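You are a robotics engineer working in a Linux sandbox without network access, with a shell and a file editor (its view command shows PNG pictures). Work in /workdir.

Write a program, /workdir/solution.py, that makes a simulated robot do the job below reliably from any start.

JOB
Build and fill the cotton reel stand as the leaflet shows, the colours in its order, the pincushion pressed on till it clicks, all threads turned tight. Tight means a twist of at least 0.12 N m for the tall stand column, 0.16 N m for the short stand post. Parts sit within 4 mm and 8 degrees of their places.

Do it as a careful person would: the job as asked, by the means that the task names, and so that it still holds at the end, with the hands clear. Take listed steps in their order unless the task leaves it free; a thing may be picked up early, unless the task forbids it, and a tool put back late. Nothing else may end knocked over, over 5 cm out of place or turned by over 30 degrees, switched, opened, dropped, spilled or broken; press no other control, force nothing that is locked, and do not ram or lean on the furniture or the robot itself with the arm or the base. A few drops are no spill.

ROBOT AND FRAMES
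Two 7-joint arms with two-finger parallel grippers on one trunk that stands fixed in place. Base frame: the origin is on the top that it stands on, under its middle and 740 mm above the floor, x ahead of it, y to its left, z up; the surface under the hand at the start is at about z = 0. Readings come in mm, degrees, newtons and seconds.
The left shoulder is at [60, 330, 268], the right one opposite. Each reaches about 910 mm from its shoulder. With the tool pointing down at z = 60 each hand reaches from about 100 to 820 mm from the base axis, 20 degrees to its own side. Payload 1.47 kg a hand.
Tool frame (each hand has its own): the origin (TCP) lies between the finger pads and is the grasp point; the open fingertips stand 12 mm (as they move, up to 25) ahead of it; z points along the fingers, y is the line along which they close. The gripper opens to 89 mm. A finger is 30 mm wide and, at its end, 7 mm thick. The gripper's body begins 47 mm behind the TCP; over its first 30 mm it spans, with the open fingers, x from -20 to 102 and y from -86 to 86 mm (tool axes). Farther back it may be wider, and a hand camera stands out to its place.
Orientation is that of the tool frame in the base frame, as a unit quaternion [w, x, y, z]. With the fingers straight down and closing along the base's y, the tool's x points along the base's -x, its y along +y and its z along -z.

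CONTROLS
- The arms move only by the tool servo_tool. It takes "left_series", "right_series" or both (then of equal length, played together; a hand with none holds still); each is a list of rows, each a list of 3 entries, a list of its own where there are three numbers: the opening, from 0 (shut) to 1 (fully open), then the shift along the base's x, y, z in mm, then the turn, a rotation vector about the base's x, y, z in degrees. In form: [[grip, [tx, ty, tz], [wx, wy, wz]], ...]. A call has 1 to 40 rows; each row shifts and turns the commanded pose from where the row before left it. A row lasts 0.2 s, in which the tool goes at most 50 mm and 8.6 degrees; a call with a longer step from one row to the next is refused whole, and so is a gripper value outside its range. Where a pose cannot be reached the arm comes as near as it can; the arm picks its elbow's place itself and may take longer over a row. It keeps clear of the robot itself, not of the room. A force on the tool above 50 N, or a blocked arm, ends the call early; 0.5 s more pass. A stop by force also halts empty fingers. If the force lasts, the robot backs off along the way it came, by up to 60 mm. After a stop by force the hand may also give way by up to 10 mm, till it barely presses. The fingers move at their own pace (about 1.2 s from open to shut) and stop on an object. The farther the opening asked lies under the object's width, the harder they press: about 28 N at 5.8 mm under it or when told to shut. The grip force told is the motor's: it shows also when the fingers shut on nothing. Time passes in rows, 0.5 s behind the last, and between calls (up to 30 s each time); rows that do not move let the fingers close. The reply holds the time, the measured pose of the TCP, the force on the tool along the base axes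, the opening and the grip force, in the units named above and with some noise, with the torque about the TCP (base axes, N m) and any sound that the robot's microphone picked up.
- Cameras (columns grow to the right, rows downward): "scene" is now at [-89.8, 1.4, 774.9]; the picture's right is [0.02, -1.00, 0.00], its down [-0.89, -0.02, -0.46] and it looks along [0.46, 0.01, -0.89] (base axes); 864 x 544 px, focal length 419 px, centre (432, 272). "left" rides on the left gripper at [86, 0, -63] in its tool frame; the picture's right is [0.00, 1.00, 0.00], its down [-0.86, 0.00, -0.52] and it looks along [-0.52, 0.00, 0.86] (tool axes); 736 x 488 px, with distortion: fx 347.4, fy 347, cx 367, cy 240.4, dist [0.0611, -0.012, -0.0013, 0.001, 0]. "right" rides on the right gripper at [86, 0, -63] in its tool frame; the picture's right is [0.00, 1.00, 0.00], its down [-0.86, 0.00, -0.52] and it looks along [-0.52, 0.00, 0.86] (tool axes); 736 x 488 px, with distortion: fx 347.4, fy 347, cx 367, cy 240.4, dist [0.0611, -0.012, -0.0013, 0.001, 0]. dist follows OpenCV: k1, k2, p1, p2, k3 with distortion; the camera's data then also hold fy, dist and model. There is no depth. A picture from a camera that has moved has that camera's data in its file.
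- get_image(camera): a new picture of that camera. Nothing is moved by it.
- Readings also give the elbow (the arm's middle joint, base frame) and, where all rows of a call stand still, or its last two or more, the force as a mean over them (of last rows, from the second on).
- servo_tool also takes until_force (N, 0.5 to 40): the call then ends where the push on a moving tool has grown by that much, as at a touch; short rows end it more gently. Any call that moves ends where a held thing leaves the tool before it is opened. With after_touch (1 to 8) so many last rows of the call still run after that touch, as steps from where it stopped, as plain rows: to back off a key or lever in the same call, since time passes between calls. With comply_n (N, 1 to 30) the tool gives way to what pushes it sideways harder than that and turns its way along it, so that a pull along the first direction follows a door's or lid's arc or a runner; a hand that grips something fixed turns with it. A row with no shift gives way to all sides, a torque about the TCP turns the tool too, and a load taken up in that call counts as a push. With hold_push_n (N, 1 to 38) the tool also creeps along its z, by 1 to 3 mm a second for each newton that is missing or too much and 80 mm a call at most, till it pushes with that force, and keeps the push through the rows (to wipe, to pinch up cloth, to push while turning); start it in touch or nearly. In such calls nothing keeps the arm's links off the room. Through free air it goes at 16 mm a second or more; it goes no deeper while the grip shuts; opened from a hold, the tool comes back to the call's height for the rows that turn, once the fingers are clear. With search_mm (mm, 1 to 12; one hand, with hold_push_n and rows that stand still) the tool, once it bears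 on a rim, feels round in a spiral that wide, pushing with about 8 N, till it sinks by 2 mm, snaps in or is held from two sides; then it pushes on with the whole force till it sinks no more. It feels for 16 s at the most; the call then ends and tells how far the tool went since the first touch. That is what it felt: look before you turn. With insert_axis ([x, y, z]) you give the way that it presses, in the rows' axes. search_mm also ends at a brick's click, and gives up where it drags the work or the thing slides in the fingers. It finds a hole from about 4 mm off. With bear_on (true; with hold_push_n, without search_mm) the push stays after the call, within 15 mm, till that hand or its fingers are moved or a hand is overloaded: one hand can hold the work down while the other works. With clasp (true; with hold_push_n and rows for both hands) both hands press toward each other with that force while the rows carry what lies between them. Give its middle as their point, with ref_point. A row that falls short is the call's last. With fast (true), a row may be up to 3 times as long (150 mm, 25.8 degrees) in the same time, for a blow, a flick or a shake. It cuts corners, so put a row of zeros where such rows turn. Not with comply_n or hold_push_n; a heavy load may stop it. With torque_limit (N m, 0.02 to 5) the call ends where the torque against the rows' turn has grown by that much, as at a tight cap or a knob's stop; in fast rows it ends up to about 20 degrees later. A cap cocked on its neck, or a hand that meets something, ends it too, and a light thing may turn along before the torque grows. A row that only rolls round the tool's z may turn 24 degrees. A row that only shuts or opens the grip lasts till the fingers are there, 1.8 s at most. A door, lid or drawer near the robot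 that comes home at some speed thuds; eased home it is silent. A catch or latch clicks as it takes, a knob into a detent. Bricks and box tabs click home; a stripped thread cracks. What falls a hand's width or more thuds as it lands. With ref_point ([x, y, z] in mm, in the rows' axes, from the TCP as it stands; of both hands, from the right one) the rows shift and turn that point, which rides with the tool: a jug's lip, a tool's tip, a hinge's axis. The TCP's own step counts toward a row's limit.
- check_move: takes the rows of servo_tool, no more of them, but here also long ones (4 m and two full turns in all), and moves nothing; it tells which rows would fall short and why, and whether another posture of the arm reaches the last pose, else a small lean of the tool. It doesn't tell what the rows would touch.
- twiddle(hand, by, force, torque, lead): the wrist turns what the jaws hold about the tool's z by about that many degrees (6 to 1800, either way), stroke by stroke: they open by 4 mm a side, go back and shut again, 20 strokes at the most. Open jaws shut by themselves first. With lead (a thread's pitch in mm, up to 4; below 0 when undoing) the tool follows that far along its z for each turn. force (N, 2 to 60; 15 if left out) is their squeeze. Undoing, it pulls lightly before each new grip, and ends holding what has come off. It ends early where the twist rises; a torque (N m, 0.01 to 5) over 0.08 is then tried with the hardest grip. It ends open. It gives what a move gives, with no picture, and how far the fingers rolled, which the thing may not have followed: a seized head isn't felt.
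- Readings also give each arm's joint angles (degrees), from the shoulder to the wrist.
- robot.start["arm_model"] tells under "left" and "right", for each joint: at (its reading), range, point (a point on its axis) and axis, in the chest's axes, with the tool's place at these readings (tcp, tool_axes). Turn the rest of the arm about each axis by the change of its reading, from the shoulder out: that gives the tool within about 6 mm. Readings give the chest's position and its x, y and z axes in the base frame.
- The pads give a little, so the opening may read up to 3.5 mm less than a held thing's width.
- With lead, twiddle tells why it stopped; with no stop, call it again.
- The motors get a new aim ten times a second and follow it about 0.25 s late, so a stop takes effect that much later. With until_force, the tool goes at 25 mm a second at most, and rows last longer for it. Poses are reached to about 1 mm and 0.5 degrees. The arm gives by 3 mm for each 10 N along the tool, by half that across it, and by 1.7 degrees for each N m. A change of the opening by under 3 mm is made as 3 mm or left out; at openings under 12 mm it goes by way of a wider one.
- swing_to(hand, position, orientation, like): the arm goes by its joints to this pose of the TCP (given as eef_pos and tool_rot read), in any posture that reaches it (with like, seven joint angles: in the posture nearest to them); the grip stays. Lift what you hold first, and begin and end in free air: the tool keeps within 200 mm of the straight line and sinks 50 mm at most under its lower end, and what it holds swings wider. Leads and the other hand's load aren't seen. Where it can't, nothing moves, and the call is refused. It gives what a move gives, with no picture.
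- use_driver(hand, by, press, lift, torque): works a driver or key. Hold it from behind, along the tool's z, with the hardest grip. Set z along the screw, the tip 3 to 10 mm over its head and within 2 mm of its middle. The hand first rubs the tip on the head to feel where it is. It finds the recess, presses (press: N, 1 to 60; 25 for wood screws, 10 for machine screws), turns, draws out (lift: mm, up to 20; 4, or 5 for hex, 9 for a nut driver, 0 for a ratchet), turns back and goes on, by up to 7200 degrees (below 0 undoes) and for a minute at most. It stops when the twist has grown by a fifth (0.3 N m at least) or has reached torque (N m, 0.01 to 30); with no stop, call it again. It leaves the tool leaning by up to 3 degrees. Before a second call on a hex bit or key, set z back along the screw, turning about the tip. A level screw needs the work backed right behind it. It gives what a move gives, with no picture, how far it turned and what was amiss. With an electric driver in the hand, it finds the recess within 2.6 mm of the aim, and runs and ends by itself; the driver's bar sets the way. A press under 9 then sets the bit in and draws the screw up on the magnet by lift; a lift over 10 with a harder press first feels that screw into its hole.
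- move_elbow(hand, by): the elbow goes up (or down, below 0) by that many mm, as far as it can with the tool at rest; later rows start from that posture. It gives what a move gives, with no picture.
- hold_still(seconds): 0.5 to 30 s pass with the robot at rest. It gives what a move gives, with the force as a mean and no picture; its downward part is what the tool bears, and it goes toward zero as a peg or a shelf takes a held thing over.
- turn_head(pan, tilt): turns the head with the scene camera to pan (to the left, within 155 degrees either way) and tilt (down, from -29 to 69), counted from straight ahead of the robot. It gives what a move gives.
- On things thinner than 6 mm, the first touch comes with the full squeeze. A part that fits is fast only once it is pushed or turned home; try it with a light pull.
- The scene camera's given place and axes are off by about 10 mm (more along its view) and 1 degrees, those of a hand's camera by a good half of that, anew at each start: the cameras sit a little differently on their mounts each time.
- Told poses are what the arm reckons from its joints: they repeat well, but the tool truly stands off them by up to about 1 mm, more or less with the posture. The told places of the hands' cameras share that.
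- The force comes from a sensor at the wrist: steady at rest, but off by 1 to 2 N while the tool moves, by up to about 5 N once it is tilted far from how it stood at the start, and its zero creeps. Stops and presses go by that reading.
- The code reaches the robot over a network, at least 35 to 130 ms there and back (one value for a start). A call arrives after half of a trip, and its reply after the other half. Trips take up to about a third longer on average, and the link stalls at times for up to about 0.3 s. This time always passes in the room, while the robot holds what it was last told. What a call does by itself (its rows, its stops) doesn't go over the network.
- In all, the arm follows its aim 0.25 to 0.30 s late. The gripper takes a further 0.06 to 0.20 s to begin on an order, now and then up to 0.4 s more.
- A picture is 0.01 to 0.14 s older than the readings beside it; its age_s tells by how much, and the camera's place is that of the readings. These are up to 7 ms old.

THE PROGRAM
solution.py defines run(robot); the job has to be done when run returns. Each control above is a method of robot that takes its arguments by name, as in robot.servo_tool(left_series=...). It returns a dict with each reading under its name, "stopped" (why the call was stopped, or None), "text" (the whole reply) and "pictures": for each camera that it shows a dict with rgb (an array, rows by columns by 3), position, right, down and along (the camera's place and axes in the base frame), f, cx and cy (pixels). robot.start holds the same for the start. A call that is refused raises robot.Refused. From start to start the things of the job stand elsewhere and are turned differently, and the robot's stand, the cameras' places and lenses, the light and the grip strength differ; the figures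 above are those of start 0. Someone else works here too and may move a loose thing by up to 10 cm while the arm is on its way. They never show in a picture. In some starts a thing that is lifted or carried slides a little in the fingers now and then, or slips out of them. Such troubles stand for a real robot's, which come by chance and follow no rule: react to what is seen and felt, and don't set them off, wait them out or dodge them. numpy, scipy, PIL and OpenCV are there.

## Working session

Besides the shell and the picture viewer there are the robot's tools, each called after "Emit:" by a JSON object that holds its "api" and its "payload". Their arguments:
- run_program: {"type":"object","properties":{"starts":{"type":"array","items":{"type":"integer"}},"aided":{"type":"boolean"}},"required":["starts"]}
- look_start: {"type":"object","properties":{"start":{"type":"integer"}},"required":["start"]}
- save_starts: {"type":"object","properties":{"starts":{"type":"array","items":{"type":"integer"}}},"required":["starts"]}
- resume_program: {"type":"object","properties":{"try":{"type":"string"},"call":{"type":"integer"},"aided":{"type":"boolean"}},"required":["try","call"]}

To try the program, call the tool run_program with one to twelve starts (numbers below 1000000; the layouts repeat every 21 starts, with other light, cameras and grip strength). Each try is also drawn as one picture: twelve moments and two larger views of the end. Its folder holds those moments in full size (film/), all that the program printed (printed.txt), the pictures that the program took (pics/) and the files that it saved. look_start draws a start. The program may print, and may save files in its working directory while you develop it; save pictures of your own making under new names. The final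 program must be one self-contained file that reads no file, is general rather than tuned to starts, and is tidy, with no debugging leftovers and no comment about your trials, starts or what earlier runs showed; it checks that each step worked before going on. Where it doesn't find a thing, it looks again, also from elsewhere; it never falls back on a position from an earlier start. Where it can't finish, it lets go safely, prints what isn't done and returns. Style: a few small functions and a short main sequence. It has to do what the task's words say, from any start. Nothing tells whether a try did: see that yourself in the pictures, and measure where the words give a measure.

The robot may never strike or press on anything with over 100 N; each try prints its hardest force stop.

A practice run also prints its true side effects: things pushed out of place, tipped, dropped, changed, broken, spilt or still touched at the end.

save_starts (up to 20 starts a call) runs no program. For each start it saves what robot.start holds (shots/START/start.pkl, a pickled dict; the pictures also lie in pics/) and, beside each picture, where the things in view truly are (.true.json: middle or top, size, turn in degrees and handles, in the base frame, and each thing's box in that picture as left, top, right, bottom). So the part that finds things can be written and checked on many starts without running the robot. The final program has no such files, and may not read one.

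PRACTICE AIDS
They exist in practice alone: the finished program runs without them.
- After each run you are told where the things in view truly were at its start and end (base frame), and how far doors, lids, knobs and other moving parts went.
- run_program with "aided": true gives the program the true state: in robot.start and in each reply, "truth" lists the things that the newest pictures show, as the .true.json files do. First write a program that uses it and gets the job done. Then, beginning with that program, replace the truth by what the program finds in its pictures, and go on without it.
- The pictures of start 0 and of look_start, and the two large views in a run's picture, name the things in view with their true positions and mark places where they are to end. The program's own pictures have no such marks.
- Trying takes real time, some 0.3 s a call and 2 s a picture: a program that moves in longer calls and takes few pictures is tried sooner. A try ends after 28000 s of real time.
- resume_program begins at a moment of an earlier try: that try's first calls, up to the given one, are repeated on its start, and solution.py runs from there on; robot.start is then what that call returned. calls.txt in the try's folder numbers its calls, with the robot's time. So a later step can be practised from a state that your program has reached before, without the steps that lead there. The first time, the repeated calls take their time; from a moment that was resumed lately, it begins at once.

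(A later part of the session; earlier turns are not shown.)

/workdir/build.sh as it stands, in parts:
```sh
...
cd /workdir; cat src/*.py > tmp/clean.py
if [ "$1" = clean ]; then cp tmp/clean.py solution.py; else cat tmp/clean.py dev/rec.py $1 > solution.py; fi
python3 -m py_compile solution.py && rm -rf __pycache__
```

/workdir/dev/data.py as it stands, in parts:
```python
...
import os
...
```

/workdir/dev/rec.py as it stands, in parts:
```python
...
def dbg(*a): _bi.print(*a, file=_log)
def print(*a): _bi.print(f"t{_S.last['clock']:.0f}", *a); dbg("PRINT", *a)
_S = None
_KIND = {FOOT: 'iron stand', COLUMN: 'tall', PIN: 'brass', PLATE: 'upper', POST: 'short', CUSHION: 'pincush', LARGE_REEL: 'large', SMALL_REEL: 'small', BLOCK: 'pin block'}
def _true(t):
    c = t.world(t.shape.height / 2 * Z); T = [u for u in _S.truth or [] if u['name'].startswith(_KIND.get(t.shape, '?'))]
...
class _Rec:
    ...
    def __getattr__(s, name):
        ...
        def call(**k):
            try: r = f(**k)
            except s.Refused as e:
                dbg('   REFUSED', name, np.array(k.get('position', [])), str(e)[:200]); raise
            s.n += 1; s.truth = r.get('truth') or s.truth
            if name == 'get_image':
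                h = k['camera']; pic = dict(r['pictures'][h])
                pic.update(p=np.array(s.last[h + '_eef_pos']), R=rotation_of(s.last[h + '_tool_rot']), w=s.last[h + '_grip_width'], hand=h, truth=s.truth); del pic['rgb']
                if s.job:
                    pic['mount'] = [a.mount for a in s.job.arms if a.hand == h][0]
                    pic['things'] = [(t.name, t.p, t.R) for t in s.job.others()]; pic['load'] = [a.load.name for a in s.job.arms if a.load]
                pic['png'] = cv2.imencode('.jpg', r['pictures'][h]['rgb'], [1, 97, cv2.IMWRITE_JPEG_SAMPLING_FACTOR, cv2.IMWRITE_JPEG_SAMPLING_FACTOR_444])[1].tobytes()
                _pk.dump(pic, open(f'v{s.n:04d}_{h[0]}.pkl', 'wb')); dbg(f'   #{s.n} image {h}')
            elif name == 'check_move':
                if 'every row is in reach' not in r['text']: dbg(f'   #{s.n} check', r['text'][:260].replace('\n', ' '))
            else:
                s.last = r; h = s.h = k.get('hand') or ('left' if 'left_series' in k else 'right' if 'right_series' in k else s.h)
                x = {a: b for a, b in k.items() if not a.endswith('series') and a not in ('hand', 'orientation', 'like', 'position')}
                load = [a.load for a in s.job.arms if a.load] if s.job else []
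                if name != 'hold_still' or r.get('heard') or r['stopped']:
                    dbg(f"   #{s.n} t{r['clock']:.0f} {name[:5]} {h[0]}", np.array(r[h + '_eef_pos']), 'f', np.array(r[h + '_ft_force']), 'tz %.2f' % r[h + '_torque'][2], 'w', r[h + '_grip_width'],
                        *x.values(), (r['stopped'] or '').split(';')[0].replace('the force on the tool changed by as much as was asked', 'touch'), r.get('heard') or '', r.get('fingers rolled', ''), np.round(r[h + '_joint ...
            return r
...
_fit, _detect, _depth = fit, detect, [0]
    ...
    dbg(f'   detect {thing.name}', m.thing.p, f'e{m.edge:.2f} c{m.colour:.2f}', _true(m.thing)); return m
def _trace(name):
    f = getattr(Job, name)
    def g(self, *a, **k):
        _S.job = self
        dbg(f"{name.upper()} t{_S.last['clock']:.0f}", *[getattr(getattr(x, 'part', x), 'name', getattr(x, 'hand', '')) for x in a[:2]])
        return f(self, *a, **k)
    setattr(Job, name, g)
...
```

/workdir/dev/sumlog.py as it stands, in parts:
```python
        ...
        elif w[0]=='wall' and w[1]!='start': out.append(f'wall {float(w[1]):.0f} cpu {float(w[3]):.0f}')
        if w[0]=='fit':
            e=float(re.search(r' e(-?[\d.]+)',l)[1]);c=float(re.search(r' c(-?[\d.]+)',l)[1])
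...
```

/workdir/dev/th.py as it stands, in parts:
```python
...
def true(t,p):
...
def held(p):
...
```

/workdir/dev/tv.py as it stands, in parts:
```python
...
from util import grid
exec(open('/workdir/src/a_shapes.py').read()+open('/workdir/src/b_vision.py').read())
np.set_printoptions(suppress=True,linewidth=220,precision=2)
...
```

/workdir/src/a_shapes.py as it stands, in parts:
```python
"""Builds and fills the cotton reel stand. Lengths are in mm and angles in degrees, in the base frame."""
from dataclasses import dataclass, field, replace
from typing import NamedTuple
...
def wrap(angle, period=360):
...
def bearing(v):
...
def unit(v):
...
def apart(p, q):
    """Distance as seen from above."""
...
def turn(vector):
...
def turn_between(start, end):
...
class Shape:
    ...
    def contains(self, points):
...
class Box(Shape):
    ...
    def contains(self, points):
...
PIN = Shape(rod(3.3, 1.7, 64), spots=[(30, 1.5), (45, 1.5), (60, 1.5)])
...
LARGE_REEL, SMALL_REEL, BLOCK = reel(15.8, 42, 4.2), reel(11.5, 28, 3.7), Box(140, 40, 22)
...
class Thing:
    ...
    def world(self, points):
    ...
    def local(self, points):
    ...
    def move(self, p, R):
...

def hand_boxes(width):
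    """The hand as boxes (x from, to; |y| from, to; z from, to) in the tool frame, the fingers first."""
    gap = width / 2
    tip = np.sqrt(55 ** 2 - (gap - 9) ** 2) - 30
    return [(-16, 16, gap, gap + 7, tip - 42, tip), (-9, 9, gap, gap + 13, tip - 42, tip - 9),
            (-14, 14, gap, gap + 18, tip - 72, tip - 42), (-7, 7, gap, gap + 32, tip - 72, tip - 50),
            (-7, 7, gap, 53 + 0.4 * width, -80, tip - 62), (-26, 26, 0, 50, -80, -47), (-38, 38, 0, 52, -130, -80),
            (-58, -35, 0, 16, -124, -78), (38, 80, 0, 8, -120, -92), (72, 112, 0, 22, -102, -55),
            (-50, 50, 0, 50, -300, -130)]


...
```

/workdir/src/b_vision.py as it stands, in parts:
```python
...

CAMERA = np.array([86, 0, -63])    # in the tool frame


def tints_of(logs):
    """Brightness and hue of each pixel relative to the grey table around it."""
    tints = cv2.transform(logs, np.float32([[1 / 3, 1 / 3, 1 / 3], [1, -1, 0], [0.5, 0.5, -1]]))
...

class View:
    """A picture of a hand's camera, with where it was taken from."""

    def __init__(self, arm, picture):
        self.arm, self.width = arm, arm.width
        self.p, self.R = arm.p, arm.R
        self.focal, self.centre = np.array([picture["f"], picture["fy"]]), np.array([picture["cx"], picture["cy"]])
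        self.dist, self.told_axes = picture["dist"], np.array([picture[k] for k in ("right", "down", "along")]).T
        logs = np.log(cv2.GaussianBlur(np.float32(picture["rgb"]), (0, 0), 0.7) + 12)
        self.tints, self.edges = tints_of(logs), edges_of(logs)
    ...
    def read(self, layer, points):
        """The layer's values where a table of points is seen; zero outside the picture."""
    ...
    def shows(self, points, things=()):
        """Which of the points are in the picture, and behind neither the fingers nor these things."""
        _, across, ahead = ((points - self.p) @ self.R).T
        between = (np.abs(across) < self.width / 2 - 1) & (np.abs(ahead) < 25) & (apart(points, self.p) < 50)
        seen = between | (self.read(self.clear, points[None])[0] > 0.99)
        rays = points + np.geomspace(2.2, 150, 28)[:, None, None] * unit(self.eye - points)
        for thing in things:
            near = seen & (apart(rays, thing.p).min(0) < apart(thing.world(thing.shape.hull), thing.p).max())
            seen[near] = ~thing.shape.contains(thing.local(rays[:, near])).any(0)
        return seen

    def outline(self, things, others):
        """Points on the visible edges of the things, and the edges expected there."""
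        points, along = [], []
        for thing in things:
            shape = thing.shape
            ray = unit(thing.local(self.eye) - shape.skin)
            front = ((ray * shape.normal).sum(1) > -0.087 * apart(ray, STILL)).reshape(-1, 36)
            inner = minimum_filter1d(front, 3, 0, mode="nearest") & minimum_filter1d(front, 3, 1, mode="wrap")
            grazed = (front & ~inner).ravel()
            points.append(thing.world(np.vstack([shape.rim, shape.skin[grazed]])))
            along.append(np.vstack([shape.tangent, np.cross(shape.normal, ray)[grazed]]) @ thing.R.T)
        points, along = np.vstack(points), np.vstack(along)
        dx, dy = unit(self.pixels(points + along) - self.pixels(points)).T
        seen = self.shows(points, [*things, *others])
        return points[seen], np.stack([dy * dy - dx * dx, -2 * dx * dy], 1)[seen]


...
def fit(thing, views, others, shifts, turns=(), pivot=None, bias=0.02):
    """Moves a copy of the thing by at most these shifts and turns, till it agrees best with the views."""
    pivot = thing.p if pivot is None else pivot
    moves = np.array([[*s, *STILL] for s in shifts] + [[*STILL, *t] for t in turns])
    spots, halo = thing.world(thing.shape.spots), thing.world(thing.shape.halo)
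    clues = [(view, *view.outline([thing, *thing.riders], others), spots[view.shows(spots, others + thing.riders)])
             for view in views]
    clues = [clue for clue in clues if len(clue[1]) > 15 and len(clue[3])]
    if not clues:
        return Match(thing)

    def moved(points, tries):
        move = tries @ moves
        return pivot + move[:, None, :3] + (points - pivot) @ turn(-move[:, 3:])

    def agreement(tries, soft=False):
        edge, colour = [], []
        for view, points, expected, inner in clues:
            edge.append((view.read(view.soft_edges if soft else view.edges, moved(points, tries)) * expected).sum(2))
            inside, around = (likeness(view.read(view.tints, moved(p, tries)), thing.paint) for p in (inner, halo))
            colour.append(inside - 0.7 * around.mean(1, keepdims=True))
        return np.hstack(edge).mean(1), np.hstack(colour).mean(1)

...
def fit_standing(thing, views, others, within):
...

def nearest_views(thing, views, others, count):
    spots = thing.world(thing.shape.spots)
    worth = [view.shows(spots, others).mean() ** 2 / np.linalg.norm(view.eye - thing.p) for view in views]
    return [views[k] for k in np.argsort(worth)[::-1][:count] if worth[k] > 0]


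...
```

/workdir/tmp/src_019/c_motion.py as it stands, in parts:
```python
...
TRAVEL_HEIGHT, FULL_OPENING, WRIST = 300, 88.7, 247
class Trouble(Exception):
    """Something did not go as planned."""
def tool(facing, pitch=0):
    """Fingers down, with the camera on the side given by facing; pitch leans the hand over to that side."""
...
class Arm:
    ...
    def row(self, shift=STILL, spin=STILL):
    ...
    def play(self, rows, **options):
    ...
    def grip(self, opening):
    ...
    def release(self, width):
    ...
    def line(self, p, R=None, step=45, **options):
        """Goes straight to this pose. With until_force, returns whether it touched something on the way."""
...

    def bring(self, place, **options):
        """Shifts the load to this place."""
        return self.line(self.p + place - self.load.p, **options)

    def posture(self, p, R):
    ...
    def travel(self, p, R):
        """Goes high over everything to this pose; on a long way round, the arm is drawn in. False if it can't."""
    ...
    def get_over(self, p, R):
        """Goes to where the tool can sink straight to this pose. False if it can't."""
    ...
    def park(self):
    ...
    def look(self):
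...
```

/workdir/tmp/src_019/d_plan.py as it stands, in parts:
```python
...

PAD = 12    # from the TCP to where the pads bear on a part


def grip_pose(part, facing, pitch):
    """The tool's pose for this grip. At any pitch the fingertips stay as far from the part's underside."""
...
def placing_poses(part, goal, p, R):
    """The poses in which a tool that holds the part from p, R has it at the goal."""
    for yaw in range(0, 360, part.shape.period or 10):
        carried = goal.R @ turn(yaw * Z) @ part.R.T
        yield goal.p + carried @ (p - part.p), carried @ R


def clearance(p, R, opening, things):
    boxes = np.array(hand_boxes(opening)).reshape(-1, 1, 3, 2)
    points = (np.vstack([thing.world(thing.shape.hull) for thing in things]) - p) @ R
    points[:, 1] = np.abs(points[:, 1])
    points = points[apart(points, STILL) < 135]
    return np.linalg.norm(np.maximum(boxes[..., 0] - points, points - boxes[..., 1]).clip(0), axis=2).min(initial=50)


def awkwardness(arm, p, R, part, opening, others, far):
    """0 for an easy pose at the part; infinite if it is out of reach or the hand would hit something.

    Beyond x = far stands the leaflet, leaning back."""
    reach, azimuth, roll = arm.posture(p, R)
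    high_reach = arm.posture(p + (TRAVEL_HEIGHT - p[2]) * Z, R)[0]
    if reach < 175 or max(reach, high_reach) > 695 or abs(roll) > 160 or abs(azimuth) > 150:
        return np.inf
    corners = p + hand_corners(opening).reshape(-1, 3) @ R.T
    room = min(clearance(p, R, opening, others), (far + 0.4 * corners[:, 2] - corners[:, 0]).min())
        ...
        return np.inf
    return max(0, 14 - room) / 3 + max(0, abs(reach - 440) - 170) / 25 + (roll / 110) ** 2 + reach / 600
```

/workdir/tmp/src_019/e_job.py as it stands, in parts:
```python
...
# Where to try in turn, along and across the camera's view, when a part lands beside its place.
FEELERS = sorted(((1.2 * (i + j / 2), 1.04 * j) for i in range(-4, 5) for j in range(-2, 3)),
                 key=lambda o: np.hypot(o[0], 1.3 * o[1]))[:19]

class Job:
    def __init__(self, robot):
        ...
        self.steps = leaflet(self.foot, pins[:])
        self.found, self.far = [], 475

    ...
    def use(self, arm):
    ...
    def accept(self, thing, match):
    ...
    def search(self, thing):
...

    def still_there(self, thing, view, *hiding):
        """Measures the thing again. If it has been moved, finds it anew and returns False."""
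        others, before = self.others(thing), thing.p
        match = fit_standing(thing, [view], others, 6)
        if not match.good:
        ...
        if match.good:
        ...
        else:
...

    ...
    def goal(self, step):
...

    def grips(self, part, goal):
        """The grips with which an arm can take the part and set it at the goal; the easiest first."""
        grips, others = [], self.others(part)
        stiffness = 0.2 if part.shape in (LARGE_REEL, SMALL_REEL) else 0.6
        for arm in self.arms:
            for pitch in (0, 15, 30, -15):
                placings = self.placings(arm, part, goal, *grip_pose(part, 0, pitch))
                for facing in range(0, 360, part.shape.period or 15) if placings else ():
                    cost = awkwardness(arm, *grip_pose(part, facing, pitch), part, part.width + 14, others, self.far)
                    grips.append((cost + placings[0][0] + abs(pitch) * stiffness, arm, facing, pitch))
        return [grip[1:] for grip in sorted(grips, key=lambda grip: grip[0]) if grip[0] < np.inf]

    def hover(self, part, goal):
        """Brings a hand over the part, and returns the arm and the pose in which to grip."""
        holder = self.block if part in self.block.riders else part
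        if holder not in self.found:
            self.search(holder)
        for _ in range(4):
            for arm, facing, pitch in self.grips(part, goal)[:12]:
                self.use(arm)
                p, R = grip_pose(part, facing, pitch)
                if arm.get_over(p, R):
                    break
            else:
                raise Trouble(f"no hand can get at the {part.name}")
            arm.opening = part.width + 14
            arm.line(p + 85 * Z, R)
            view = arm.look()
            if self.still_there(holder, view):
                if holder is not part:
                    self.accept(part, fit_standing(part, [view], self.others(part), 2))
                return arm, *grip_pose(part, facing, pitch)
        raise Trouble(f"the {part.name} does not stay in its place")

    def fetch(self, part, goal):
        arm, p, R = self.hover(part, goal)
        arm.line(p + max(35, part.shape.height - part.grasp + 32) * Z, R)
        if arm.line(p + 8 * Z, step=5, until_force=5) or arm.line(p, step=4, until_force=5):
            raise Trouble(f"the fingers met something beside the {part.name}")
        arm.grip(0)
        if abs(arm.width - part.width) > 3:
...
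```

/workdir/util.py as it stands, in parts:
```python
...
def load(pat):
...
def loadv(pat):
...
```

```bash
cd /workdir && python3 - <<'E'
import re
s=open('src/b_vision.py').read()
# standalone occlusion test
s=s.replace('''class View:
''','''def unhidden(points, eye, things):
    """Which of the points are behind none of the things, as seen from the eye."""
    rays = points + np.geomspace(2.2, 150, 28)[:, None, None] * unit(eye - points)
    seen = np.ones(len(points), bool)
    for thing in things:
        near = seen & (apart(rays, thing.p).min(0) < apart(thing.world(thing.shape.hull), thing.p).max())
        seen[near] = ~thing.shape.contains(thing.local(rays[:, near])).any(0)
    return seen


class View:
''')
a=s.index("        rays = points + np.geomspace(2.2, 150, 28)[:, None, None] * unit(self.eye");b=s.index("    def outline(")
s=s[:a]+'''        seen[seen] = unhidden(points[seen], self.eye, things)
        return seen

'''+s[b:]
s=s.replace('''    clues = [(view, *view.outline([thing, *thing.riders], others), spots[view.shows(spots, others + thing.riders)])
             for view in views]
    clues = [clue for clue in clues if len(clue[1]) > 15 and len(clue[3])]
''','''    clues = [(view, *view.outline([thing, *thing.riders], others), view.shows(spots, others + thing.riders))
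             for view in views]
    clues = [clue for clue in clues if len(clue[1]) > 15]
''')
s=s.replace('''        edge, colour = [], []
        for view, points, expected, inner in clues:''','''        edge, colour = [], [np.zeros((len(tries), 1))]
        for view, points, expected, shown in clues:''')
s=s.replace('''for p in (inner, halo))
            colour.append(inside - 0.7 * around.mean(1, keepdims=True))''','''for p in (spots, halo))
            colour.append(inside[:, shown] - 0.7 * around.mean(1, keepdims=True))''')
s=s.replace('''def nearest_views(''','''def fit_held(part, view):
    """How the part sits in the fingers: as it was gripped, unless it has plainly slid or swung between the pads."""
    across = view.R[:, 1]
    level, pads = np.cross(Z, across), view.p + PAD * view.R[:, 2]
    spin = [3 * Z] if part.shape.period else []
    kept = fit(part, [view], [], [2 * level, 1.5 * across], spin)
    slid = fit(kept.thing, [view], [], [6 * level, 14 * Z], [14 * across], pads)
    slid = fit(slid.thing, [view], [], [2 * level, across, 2 * Z], [3 * across], pads)
    return slid if slid.edge > kept.edge + 0.06 else kept


def nearest_views(''')
s=s.replace("CAMERA = np.array([86, 0, -63])    # in the tool frame\n\n\n","\n")
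open('src/b_vision.py','w').write(s)

s=open('src/a_shapes.py').read()
s=s.replace('''def hand_boxes(width):''','''CAMERA = np.array([86, 0, -63])    # in the tool frame
PAD = 12    # from the TCP to where the pads bear on a part


def hand_boxes(width):''')
s=s.replace("from dataclasses import","from collections import Counter\nfrom dataclasses import")
open('src/a_shapes.py','w').write(s)

s=open('src/d_plan.py').read()
s=s.replace("PAD = 12    # from the TCP to where the pads bear on a part\n\n\n","\n")
s=s.replace("part.shape.period or 10)","part.shape.period or 15)")
s=s.replace('''    return max(0, 14 - room) / 3 + max(0, abs(reach - 440) - 170) / 25 + (roll / 110) ** 2 + reach / 600''',
'''    crowding = max(0, 240 - apart(np.array([p, p - WRIST * R[:, 2]]), arm.shoulder * [1, -1, 1]).min())
    hidden = not unhidden(part.world(part.shape.height * Z)[None], p + R @ CAMERA + 70 * Z, others)[0]
    return (max(0, 14 - room) / 3 + max(0, abs(reach - 440) - 170) / 25 + (roll / 110) ** 2 + reach / 600
            + (crowding / 15) ** 2 + 3 * hidden)''')
open('src/d_plan.py','w').write(s)

s=open('src/c_motion.py').read()
s=s.replace('''    def bring(self, place, **options):
        """Shifts the load to this place."""
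        return self.line(self.p + place - self.load.p, **options)
''','''    def bring(self, place, spin=np.eye(3), **options):
        """Shifts the load to this place, and turns it."""
        return self.line(place + spin @ (self.p - self.load.p), spin @ self.R, **options)
''')
open('src/c_motion.py','w').write(s)

s=open('src/e_job.py').read()
s=s.replace("self.found, self.far = [], 475","self.found, self.far, self.tried = [], 475, Counter()")
s=s.replace("def still_there(self, thing, view, *hiding):","def still_there(self, thing, view):")
s=s.replace('''        others, before = self.others(thing), thing.p
        match = fit_standing(thing, [view], others, 6)''','''        others, before = self.others(thing), thing.p
        match = fit_standing(thing, [view], others, 5)''')
a=s.index("    def grips(self")
s=s[:a]+'''    def grips(self, part, goal):
        """The grips with which an arm can take the part and set it at the goal; the easiest first."""
        grips, others = [], self.others(part)
        stiffness = 0.2 if part.shape in (LARGE_REEL, SMALL_REEL) else 0.6
        for arm in self.arms:
            for pitch in (0, 15, 30, -15):
                placings = self.placings(arm, part, goal, *grip_pose(part, 0, pitch))
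                facings = range(0, 360, part.shape.period or 15) if placings else ()
                costs = [(awkwardness(arm, *grip_pose(part, facing, pitch), part, part.width + 14, others, self.far),
                          facing) for facing in facings]
                grips += [(cost + placings[0][0] + abs(pitch) * stiffness + self.tried[part, arm, pitch] ** 2,
                           arm, facing, pitch) for cost, facing in sorted(costs)[:5] if cost < np.inf]
        return [grip[1:] for grip in sorted(grips, key=lambda grip: grip[0])]

    def hover(self, part, goal):
        """Brings a hand down to just over the part, and returns the arm and the pose in which to grip."""
        holder = self.block if part in self.block.riders else part
        if holder not in self.found:
            self.search(holder)
        for arm, facing, pitch in self.grips(part, goal):
            self.use(arm)
            if arm.get_over(*grip_pose(part, facing, pitch)):
                break
        else:
            raise Trouble(f"no hand can get at the {part.name}")
        arm.opening = part.width + 14
        for height in (95, max(35, part.shape.height - part.grasp + 32)):
            p, R = grip_pose(part, facing, pitch)
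            arm.line(p + height * Z, R)
            view = arm.look()
            if not self.still_there(holder, view):
                raise Trouble(f"the {holder.name} has been moved")
            if holder is not part:
                self.accept(part, fit_standing(part, [view], self.others(part), 2))
        self.tried[part, arm, pitch] += 1
        return arm, *grip_pose(part, facing, pitch)

    def fetch(self, part, goal):
        arm, p, R = self.hover(part, goal)
        if arm.line(p + 8 * Z, R, step=5, until_force=5) or arm.line(p, step=4, until_force=5):
            raise Trouble(f"the fingers met something beside the {part.name}")
        arm.grip(0)
        if abs(arm.width - part.width) > 3:
            arm.release(max(arm.width, part.width))
            raise Trouble(f"the fingers missed the {part.name}")
        part.move(part.p + (arm.p - part.p) @ arm.R[:, 1] * arm.R[:, 1], part.R)
        if part in self.block.riders:
            self.block.riders.remove(part)
            self.found.append(part)
        arm.load = part
        arm.line(arm.p + 30 * Z, step=10)
        return arm

    # ------------------------------------------------------------ fitting

    def watch(self, arm):
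        """Measures how the part is held and where the stand is, and returns the view."""
        view = arm.look()
        self.accept(arm.load, fit_held(arm.load, view))
        if not self.still_there(self.foot, view):
            raise Trouble("the stand has been moved")
        return view

    def aim(self, arm, step):
        """Carries the part over its place, and measures what it is to go on."""
        part, support = step.part, step.support
        for _, p, R in self.placings(arm, part, self.goal(step), arm.p, arm.R):
            if arm.get_over(p, R):
                break
        else:
            raise Trouble(f"the hand cannot bring the {part.name} to its place")
        arm.line(p + (step.depth + max(35, 2.8 * part.shape.radius)) * Z, R)
        view = self.watch(arm)
        if support is not self.foot:
            match = self.fit_seated(support, view)
            if match.edge > 0.27:
                self.accept(support, match)

    def fit_seated(self, part, view):
        if part.shape is PIN:
            return fit(part, [view], self.others(part), [], [4 * X, 4 * Y])
        return fit_standing(part, [view], self.others(part), 4)

    def enter(self, arm, step, force):
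        """Feels for the mouth of the part's seat, and returns how far beside the expected place it was."""
        part, across = step.part, arm.R[:, 1]
        for offset in FEELERS @ np.array([np.cross(Z, across), across]):
            mouth = step.support.world(step.seat + step.depth * Z)
            arm.bring(mouth + offset + 14 * Z, righting(part, self.goal(step)))
            arm.bring(mouth + offset + 4 * Z, step=4)
            arm.bring(mouth + offset - 7 * Z, step=2, until_force=force)
            if part.p[2] > mouth[2] - 3:
                self.watch(arm)
            if part.p[2] < mouth[2] - 3:
                return offset
            arm.line(arm.p + 8 * Z)
        raise Trouble(f"the {part.name} does not go in")

    def insert(self, arm, step):
        part, force = step.part, 3 if step.part.shape is PIN else 7
        offset = self.enter(arm, step, force)
        for _ in range(4):
            rest = step.support.world(step.seat + step.proud * Z)
            if part.p[2] > rest[2] + 1:
                arm.bring(rest + offset - 4 * Z, step=4, until_force=force + 3)
            self.watch(arm)
            if abs(part.p[2] - rest[2]) < 2.5:
                return
        raise Trouble(f"the {part.name} does not go home")

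    def screw(self, arm, step):
        part = step.part
        arm.release(part.width)
        arm.line(part.p + part.grasp * Z, tool(bearing(arm.R[:, 1]) + 90), step=5)
        for _ in range(4):
            if arm.read(arm.robot.twiddle(hand=arm.hand, by=1800, force=20, torque=0.28, lead=1.25)):
                break
        slack, twists = arm.twist, []
        arm.grip(0)
        while len(twists) < 4 or max(twists) < step.twist + 0.05:
            if len(twists) == 15:
                raise Trouble(f"the {part.name} does not get tight")
            arm.play([arm.row(spin=-2 * Z), arm.row(), arm.row()])
            twists.append(arm.twist - slack)

    def press(self, arm, step):
        for force in (26, 32, 38):
            arm.line(arm.p - 20 * Z, step=2, until_force=force)
            if "snap" in arm.sounds or "click" in arm.sounds:
                return
        raise Trouble(f"the {step.part.name} does not click")

    def glimpses(self, arm):
        """Views of what is under the hand: from here, then from other sides."""
        yield arm.look()
        p, facing = arm.p, bearing(arm.R[:, 1]) + 90
        for turned in (90, -90, 180):
            if arm.travel(p + (TRAVEL_HEIGHT - p[2]) * Z, tool(facing + turned)):
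                yield arm.look()

    def confirm(self, arm, step):
        """Lets go of the part, and sees that it stays in its place."""
        part = step.part
        arm.release(part.width)
        arm.line(arm.p + 30 * Z, step=15)
        arm.line(arm.p + 55 * Z)
        self.found.remove(part)
        for view in self.glimpses(arm):
            self.still_there(self.foot, view)
            match = self.fit_seated(self.goal(step), view)
            if match.good:
                part.move(match.thing.p, match.thing.R)
                return self.foot.riders.append(part)
        raise Trouble(f"the {part.name} is not in its place")

    def do(self, step):
        arm = next((arm for arm in self.arms if arm.load), None) or self.fetch(step.part, self.goal(step))
        self.aim(arm, step)
        arm.sounds = ""
        self.insert(arm, step)
        if step.twist:
            self.screw(arm, step)
        elif step.proud:
            self.press(arm, step)
        self.confirm(arm, step)


def persist(action, *arguments, tries=5):
    for _ in range(tries):
        try:
            action(*arguments)
            return True
        except Trouble as trouble:
            print(trouble)
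    return False


def run(robot):
    job = Job(robot)
    left = job.steps[:]
    if persist(job.survey):
        while left and persist(job.do, left[0]):
            left.pop(0)
    for arm in job.arms:
        arm.park()
    print("not done: " + ", ".join(step.part.name for step in left) if left else "the stand is built")
'''
s=s.replace('''FEELERS = sorted(((1.2 * (i + j / 2), 1.04 * j) for i in range(-4, 5) for j in range(-2, 3)),
                 key=lambda o: np.hypot(o[0], 1.3 * o[1]))[:19]''','''FEELERS = np.array([(0, 0), (1.2, 0), (-1.2, 0), (0, 1.2), (0, -1.2), (1.8, 1), (-1.8, -1), (1.8, -1), (-1.8, 1)])''')
open('src/e_job.py','w').write(s)

s=open('src/d_plan.py').read()
s=s.replace('''def clearance(''','''def righting(part, goal):
    """The least turn that stands the part as it is to stand at the goal."""
    yaw = wrap(bearing(goal.R[:, 0]) - bearing(part.R[:, 0]), part.shape.period) if part.shape.period else 0
    return turn(yaw * Z) @ turn(np.degrees(np.cross(part.R[:, 2], Z)))


def clearance(''')
open('src/d_plan.py','w').write(s)

s=open('dev/rec.py').read()
s=s.replace("                if name != 'hold_still' or","""                if load and r.get('truth') is not None and 0: pass
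                if name != 'hold_still' or""")
s=s.replace("""def _trace(name):""","""_fit_held = fit_held
def fit_held(part, view):
    _depth[0] += 1; m = _fit_held(part, view); _depth[0] -= 1
    d = m.thing.p - part.p
    dbg(f'   held {part.name}', d, turn_between(part.R, m.thing.R), f'e{m.edge:.2f}', _true(m.thing), 'SLID' if abs(d[2]) > .01 else ''); return m
def _trace(name):""")
s=s.replace("""            s.n += 1; s.truth = r.get('truth') or s.truth
""","""            s.n += 1; s.truth = r.get('truth') or s.truth
            if r.get('truth'): _pk.dump((s.n, name, r.get('clock'), r['truth']), _tf); _tf.flush()
""").replace("_S = None\n","_S = None\n_tf = open('truths.pkl', 'wb')\n").replace("                if load and r.get('truth') is not None and 0: pass\n","")
open('dev/rec.py','w').write(s)
s=open('dev/sumlog.py').read()
s=s.replace("        if w[0]=='fit':","        if w[0]=='held':\n            e=float(re.search(r' e(-?[\\d.]+)',l)[1])\n            if e<.38 or 'SLID' in l: out.append(f'({ph[:3]} held e{e}'+(' SLID'+re.search(r'\\[.*?\\] \\[.*?\\]',l)[0] if 'SLID' in l else '')+')')\n        if w[0]=='fit':")
open('dev/sumlog.py','w').write(s)
E
./build.sh && (python3 dev/tv.py 21 22 23 24 25 26 27 28 29 30 > tmp/tv1.txt 2>&1 & python3 dev/tv.py 31 32 33 34 35 36 37 38 39 40 > tmp/tv2.txt 2>&1; wait; cat tmp/tv1.txt tmp/tv2.txt | grep -v foot)
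```

```text
    blo 0.6/0d(51,80) pla 0.4/-0d(50,67) col 1.2(48,62) cus 0.8(52,63) gre 1.2(61,84) blu 0.7(61,75) yel 1.3(52,72) red 1.1(63,79) pos 0.6(45,66) pin 0.7(51,83) pin 0.9(44,80) whi 1.3(50,85) whi 1.0(50,90) 15s
    blo 0.7/0d(47,75) pla 0.2/0d(51,58) col 0.6(48,60) cus 0.9(49,70) gre 0.4(49,76) blu 1.1(52,71) yel 0.6(52,73) red 0.2(60,77) pos 0.5(48,64) pin 0.5(44,73) pin 0.4(39,72) whi 1.1(45,78) whi 1.5(41,60) 14s
    blo 0.6/0d(52,70) pla 0.4/-0d(48,39) col 1.5(56,68) cus 1.5(53,66) gre 1.0(59,79) blu 0.2(60,66) yel 1.2(57,86) red 0.9(60,85) pos 1.2(50,50) pin 1.0(55,79) pin 1.0(56,79) whi 1.2(55,90) whi 0.4(57,85) 14s
    blo 0.3/0d(49,81) pla 1.2/0d(52,56) col 0.6(52,61) cus 0.1(54,68) gre 0.4(58,78) blu 1.3(61,80) yel 1.8(59,77) red 0.8(59,83) pos 1.2(53,64) pin 0.4(52,85) pin 0.3(52,81) whi 0.9(55,91) whi 0.7(53,85) 15s
    blo 2.3/-1d(51,78) pla 1.3/1d(46,57) col 1.5(48,63) cus 0.7(49,69) gre 1.9(54,82) blu 2.4(59,82) yel 2.5(57,82) red 0.8(59,85) pos 1.9(47,58) pin 1.9(48,75) pin 0.8(48,75) whi 2.2(55,91) whi 1.1(51,90) 14s
    blo 0.5/-0d(51,85) pla 0.7/1d(52,52) col 0.3(53,58) cus 0.4(54,69) gre 0.4(54,75) blu 0.9(57,81) yel 0.8(55,78) red 0.3(61,87) pos 0.0(53,64) pin 0.6(53,83) pin 0.3(52,84) whi 1.0(53,91) whi 0.3(49,82) 15s
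    blo 1.9/0d(48,76) pla 1.2/0d(51,52) col 0.7(55,56) cus 1.7(54,70) gre 2.0(58,80) blu 0.8(56,63) yel 1.9(57,68) red 1.6(57,83) pos 1.3(54,64) pin 0.3(52,83) pin 0.9(49,79) whi 0.7(54,67) whi 1.7(50,48) 15s
    blo -1.0(51,79) pla 1.3/-0d(52,66) col 1.5(56,65) cus -1.0(50,72) gre 0.9(55,79) blu 0.5(60,83) yel 0.1(55,83) red 0.2(59,80) pos 1.0(50,59) pin 0.9(49,78) pin 1.9(47,66) whi 1.6(51,83) whi 0.8(50,79) 14s
    blo -1.0(51,79) pla 1.9/-0d(34,81) col 1.2(43,57) cus 2.9(50,73) gre 1.2(52,71) blu 1.6(54,73) yel 0.3(56,79) red 0.4(59,84) pos 2.3(35,65) pin 1.1(51,82) pin 2.6(49,80) whi 1.7(46,86) whi 2.5(48,84) 14s
    blo -1.0(53,77) pla 0.4/-0d(46,44) col 0.1(52,58) cus 0.2(57,57) gre 0.7(56,85) blu 0.4(57,64) yel 0.6(57,74) red 0.6(60,73) pos 0.9(53,64) pin 0.4(51,78) pin 0.5(51,76) whi 0.4(56,91) whi 0.7(49,77) 15s
    blo 0.8/-0d(54,79) pla 0.4/-0d(51,76) col 0.3(50,63) cus 1.6(52,70) gre 1.0(53,71) blu 0.3(60,78) yel 0.8(57,81) red 1.0(61,83) pos 0.4(52,65) pin 0.7(53,82) pin 1.7(48,72) whi 0.8(55,62) whi 0.5(54,72) 15s
    blo 0.9/-0d(50,83) pla 1.2/0d(44,67) col 1.8(53,62) cus 1.6(41,68) gre 0.8(55,68) blu 1.3(53,77) yel 1.3(53,73) red 0.8(57,82) pos 0.9(44,62) pin 0.8(50,79) pin 1.1(46,75) whi 1.7(47,74) whi 0.7(45,60) 14s
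    blo -1.0(54,76) pla 0.7/-0d(50,58) col 0.6(53,11) cus -1.0(56,59) gre 0.6(54,81) blu 0.4(59,61) yel 0.6(57,69) red 0.8(59,85) pos 1.0(50,47) pin 1.0(52,83) pin 0.7(45,74) whi 1.1(47,76) whi 1.0(55,47) 13s
    blo 1.6/0d(54,78) pla 1.3/-0d(50,56) col 1.5(50,61) cus 2.0(52,70) gre 1.2(50,79) blu 0.8(55,69) yel 0.7(54,84) red 1.0(56,80) pos 2.8(45,62) pin 0.9(49,77) pin 2.4(34,45) whi 0.4(53,83) whi 1.7(47,90) 15s
    blo -1.0(49,78) pla 0.9/-0d(50,58) col 0.2(54,62) cus 2.7(50,66) gre 0.4(59,78) blu 1.3(54,75) yel 0.1(54,77) red 0.5(56,83) pos 1.4(50,68) pin 0.9(50,82) pin 0.6(51,81) whi 0.2(50,89) whi 1.4(46,91) 14s
    blo -1.0(52,82) pla 1.2/-0d(54,58) col 0.4(47,55) cus 0.5(56,72) gre 0.8(60,75) blu 1.0(62,74) yel 0.0(57,79) red 0.3(59,81) pos 0.9(47,42) pin 1.1(55,79) pin 0.6(55,77) whi 1.2(57,88) whi 0.7(52,76) 15s
    blo 0.5/0d(47,73) pla 0.7/-0d(48,50) col 1.1(50,47) cus 0.4(50,65) gre 0.6(57,78) blu 0.9(55,71) yel 0.9(54,52) red 0.4(56,79) pos 1.4(48,63) pin 1.1(48,83) pin 1.9(42,72) whi 1.2(57,86) whi 1.1(51,83) 15s
    blo 0.7/-0d(53,77) pla 0.5/-0d(48,56) col 0.9(51,49) cus 1.8(52,72) gre 2.0(57,80) blu 1.7(55,75) yel 1.3(55,81) red 0.7(59,68) pos 2.1(48,63) pin 1.0(51,84) pin 1.2(45,83) whi 1.3(53,87) whi 0.1(49,80) 14s
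    blo 0.1/0d(53,81) pla 1.8/0d(43,66) col 0.7(36,54) cus 1.8(51,66) gre 1.5(52,82) blu 1.5(61,79) yel 0.6(60,81) red 1.6(65,74) pos 0.7(54,61) pin 1.9(54,85) pin 2.0(43,61) whi 1.7(47,76) whi 1.1(49,67) 14s
    blo -1.0(43,68) pla 0.9/1d(46,53) col 0.7(55,46) cus -1.0(58,72) gre 1.7(56,73) blu 0.6(58,54) yel 0.7(54,87) red 0.8(59,82) pos 0.4(49,23) pin 0.1(44,79) pin 0.2(50,64) whi 0.9(51,70) whi 0.2(39,30) 15s
```

```bash
cd /workdir && cat > dev/th2.py <<'E'
import sys
exec(open('/workdir/dev/th.py').read().split("if __name__=='__main__':\n  np.set")[0])
np.set_printoptions(precision=1)
for pat in sys.argv[1:]:
    for p in loadv(f'/workdir/runs/{pat}*/v*.pkl'):
        if not p.get('load'): continue
        v=view(p);t=held(p);t0=time.time();m=fit_held(t,v);d,tilt=true(m.thing,p)
        if d is not None and (np.abs(d).max()>1.7 or abs(m.thing.p[2]-t.p[2])>.01): print(p['file'][-19:-4],t.name,m.thing.p-t.p,turn_between(t.R,m.thing.R),round(m.edge,2),'err',d,tilt,f'{time.time()-t0:.1f}s')
E
python3 dev/th2.py 019; (python3 dev/tp.py 21 22 23 24 25 26 27 28 29 30 > tmp/tp1.txt 2>&1 & python3 dev/tp.py 31 32 33 34 35 36 37 38 39 40 > tmp/tp2.txt 2>&1; wait; cat tmp/tp1.txt tmp/tp2.txt)
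```

```text
start44/v0088_l tall stand column [ 0.9 -0.  -4.6] [0.1 0.2 0. ] 0.51 err [-0.5 -0.4 -1. ] 1 0.1s
start44/v0152_l tall stand column [-10.4   2.8  -3.3] [ 2.4  8.2 -0. ] 0.5 err [-0.1  0.1 -1. ] 8 0.1s
start44/v0216_l tall stand column [-11.3   2.5  -3.2] [ 2.7 10.2  0. ] 0.52 err [-0.1  0.2 -0.2] 10 0.1s
21 [271. -18.] colR:1+1 pinL:1+1 pinL:1+1 pinR:1+1 pinL:1+1 reeL/15:3+4 reeR:1+4 reeL/15:1+4 reeL:1+4 plaL:1+1 posR:2+1 reeR:1+7 reeR:0+8 reeR:3+7 reeL:1+7 pinR:1+1 14s
22 [272.  -3.] colR:1+1 pinL:1+1 pinL:1+1 pinR:1+1 pinL:1+1 reeL:2+4 reeL:2+4 reeR:1+4 reeL:3+4 plaR:1+1 posR:1+1 reeR/15:1+6 reeR:3+8 reeR/-15:5+6 reeL:1+7 pinR:1+1 12s
23 [232. 290.] colL:2+3 pinL:1+2 pinL/15:1+5 pinL/15:1+3 pinL:1+2 reeL:1+6 reeL/15:0+4 reeL/15:1+6 reeL/30:2+5 plaL:4+3 posL:1+2 reeL:1+8 reeL:1+8 reeL:1+10 reeL:2+10 pinL:1+1 8s
24 [ 278. -120.] colR:2+1 pinR:1+1 pinR:1+1 pinL:1+1 pinR:1+1 reeL:1+4 reeR:1+4 reeL:1+4 reeL:0+4 plaR:1+1 posR:4+1 reeR/15:1+6 reeR:1+7 reeR:1+7 reeR:1+7 pinR:1+1 12s
25 [277. -10.] colR:1+1 pinR:1+1 pinL:1+1 pinL:1+1 pinL:1+1 reeL/15:3+4 reeR:1+4 reeR:1+4 reeL:2+4 plaL:1+1 posR:1+1 reeR:1+7 reeL:1+7 reeR/-15:5+6 reeR:1+7 pinR:0+1 12s
26 [ 303. -129.] colR:1+1 pinR:1+1 pinR:1+1 pinR:1+1 pinR:1+1 reeL:0+4 reeR:1+4 reeR:1+4 reeL:0+4 plaR:1+1 posR:4+1 reeR/15:3+6 reeR:3+8 reeR:1+7 reeL:1+7 pinR:3+1 12s
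27 [261. -18.] colR:4+1 pinR:1+1 pinL:1+1 pinR:1+1 pinL:1+1 reeL:1+4 reeL:2+4 reeL/15:2+4 reeL:1+4 plaR:1+1 posR:0+1 reeR:3+7 reeL:1+7 reeR:3+7 reeL:0+7 pinR:1+1 12s
   missing pincushion
28 [241.  34.] colR:3+1 pinL:1+1 pinL:1+0 pinL:1+1 pinL:0+1 reeL/15:3+4 reeL:1+4 reeL/30:2+4 reeL/15:2+4 plaL:1+1 posL:5+1 reeR:1+7 reeL:2+7 reeR:1+7 reeL:1+7 pinL:1+1 11s
29 [306. -26.] colL:1+1 pinL:1+1 pinL:1+1 pinL:1+1 pinL:1+1 reeR:1+4 reeL:1+4 reeL:2+4 reeL/15:3+4 plaR:1+1 posL:2+1 reeR:1+7 reeR:4+7 reeL:1+8 reeL:1+7 pinR:2+1 11s
30 [153. -15.] colL:1+1 pinL:1+1 pinL:1+1 pinR:1+0 pinL:1+1 reeL:0+4 reeR:1+4 reeR:1+4 reeR/15:3+5 plaR:1+1 posR:1+1 reeR:1+7 reeL:1+7 reeR:0+7 reeL:2+7 pinR/15:2+1 13s
31 [316.  53.] colL:2+1 pinL:1+1 pinL:1+1 pinL:1+1 pinL:1+1 reeL:2+4 reeL/15:3+4 reeR:1+4 reeL/15:4+4 plaL:1+1 posL:2+1 reeR:1+7 reeL:1+7 reeR:1+7 reeL:1+7 pinL:1+1 14s
32 [292.  -7.] colR:3+1 pinR:1+1 pinL:1+1 pinR:1+1 pinL:1+1 reeL:1+4 reeL/15:2+4 reeR:3+4 reeL:2+4 plaL:1+1 posR:1+1 reeR:1+7 reeR/15:2+7 reeL/15:1+7 reeL:1+7 pinR:1+1 12s
   missing pincushion
33 [253. -92.] colR:1+1 pinL:1+1 pinL:1+1 pinL:1+1 pinL:1+1 reeR:2+4 reeL:2+4 reeL:1+4 reeL:0+4 plaR:1+1 posR:1+1 reeR/15:0+6 reeR:1+7 reeR:1+7 reeR:1+7 pinL:1+1 12s
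34 [280. -31.] colR:3+1 pinL:1+1 pinL:1+1 pinR:1+1 pinL:1+1 reeL:3+4 reeL/15:2+4 reeR:3+4 reeL:1+4 plaR:1+1 posR:2+1 reeR:1+7 reeR:1+8 reeL/15:1+7 reeL:2+7 pinL:1+1 11s
35 [270. -30.] colL:0+1 pinR:1+1 pinL:1+1 pinL:1+1 pinL:1+1 reeL:2+4 reeR:1+4 reeL/15:4+4 reeL/15:3+4 plaR:1+1 posR:1+1 reeR:1+7 reeL:1+7 reeR/-15:8+6 reeL:1+7 pinR:0+1 12s
36 [287.  39.] colR:1+1 pinL:1+1 pinL:1+1 pinL:1+1 pinL:1+1 reeL/15:4+4 reeR:1+4 reeL:1+4 reeL/15:3+4 plaL:1+1 posR:1+1 reeL/15:1+7 reeL:1+7 reeL/15:1+7 reeL:1+7 pinL:1+1 11s
37 [228. 130.] colL:1+0 pinL:2+1 pinL:2+3 pinL:2+1 pinL:1+1 reeL/15:2+4 reeL:0+4 reeL/30:2+4 reeL:1+6 plaL:1+1 posR:4+1 reeR:1+7 reeR/15:5+7 reeR:1+7 reeR/15:86+31 pinL:1+1 11s
38 [221. -32.] colR:0+1 pinR:1+1 pinL:1+1 pinR:1+0 pinL:1+1 reeL:0+4 reeR:2+4 reeL:2+4 reeL/15:2+5 plaR:1+1 posR:2+1 reeR:1+7 reeR:1+7 reeR:1+7 reeL:1+7 pinR/15:4+1 12s
39 [210.  93.] colL:1+0 pinL:1+1 pinL:1+2 pinL:1+1 pinL:1+1 reeR:1+4 reeR:2+4 reeL:1+4 reeL/30:0+4 plaR:1+1 posL:1+1 reeR:1+7 reeR:1+7 reeR:3+7 reeR/15:2+21 pinR:1+1 11s
40 [180. -12.] colL:1+1 pinR:1+1 pinL:1+1 pinL:1+1 pinL:1+1 reeL:3+4 reeL/15:3+4 reeR:2+3 reeL:0+4 plaR:1+1 posR/15:2+1 reeR/15:0+6 reeR:0+8 reeR:1+7 reeR:3+7 pinR:2+1 12s
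```

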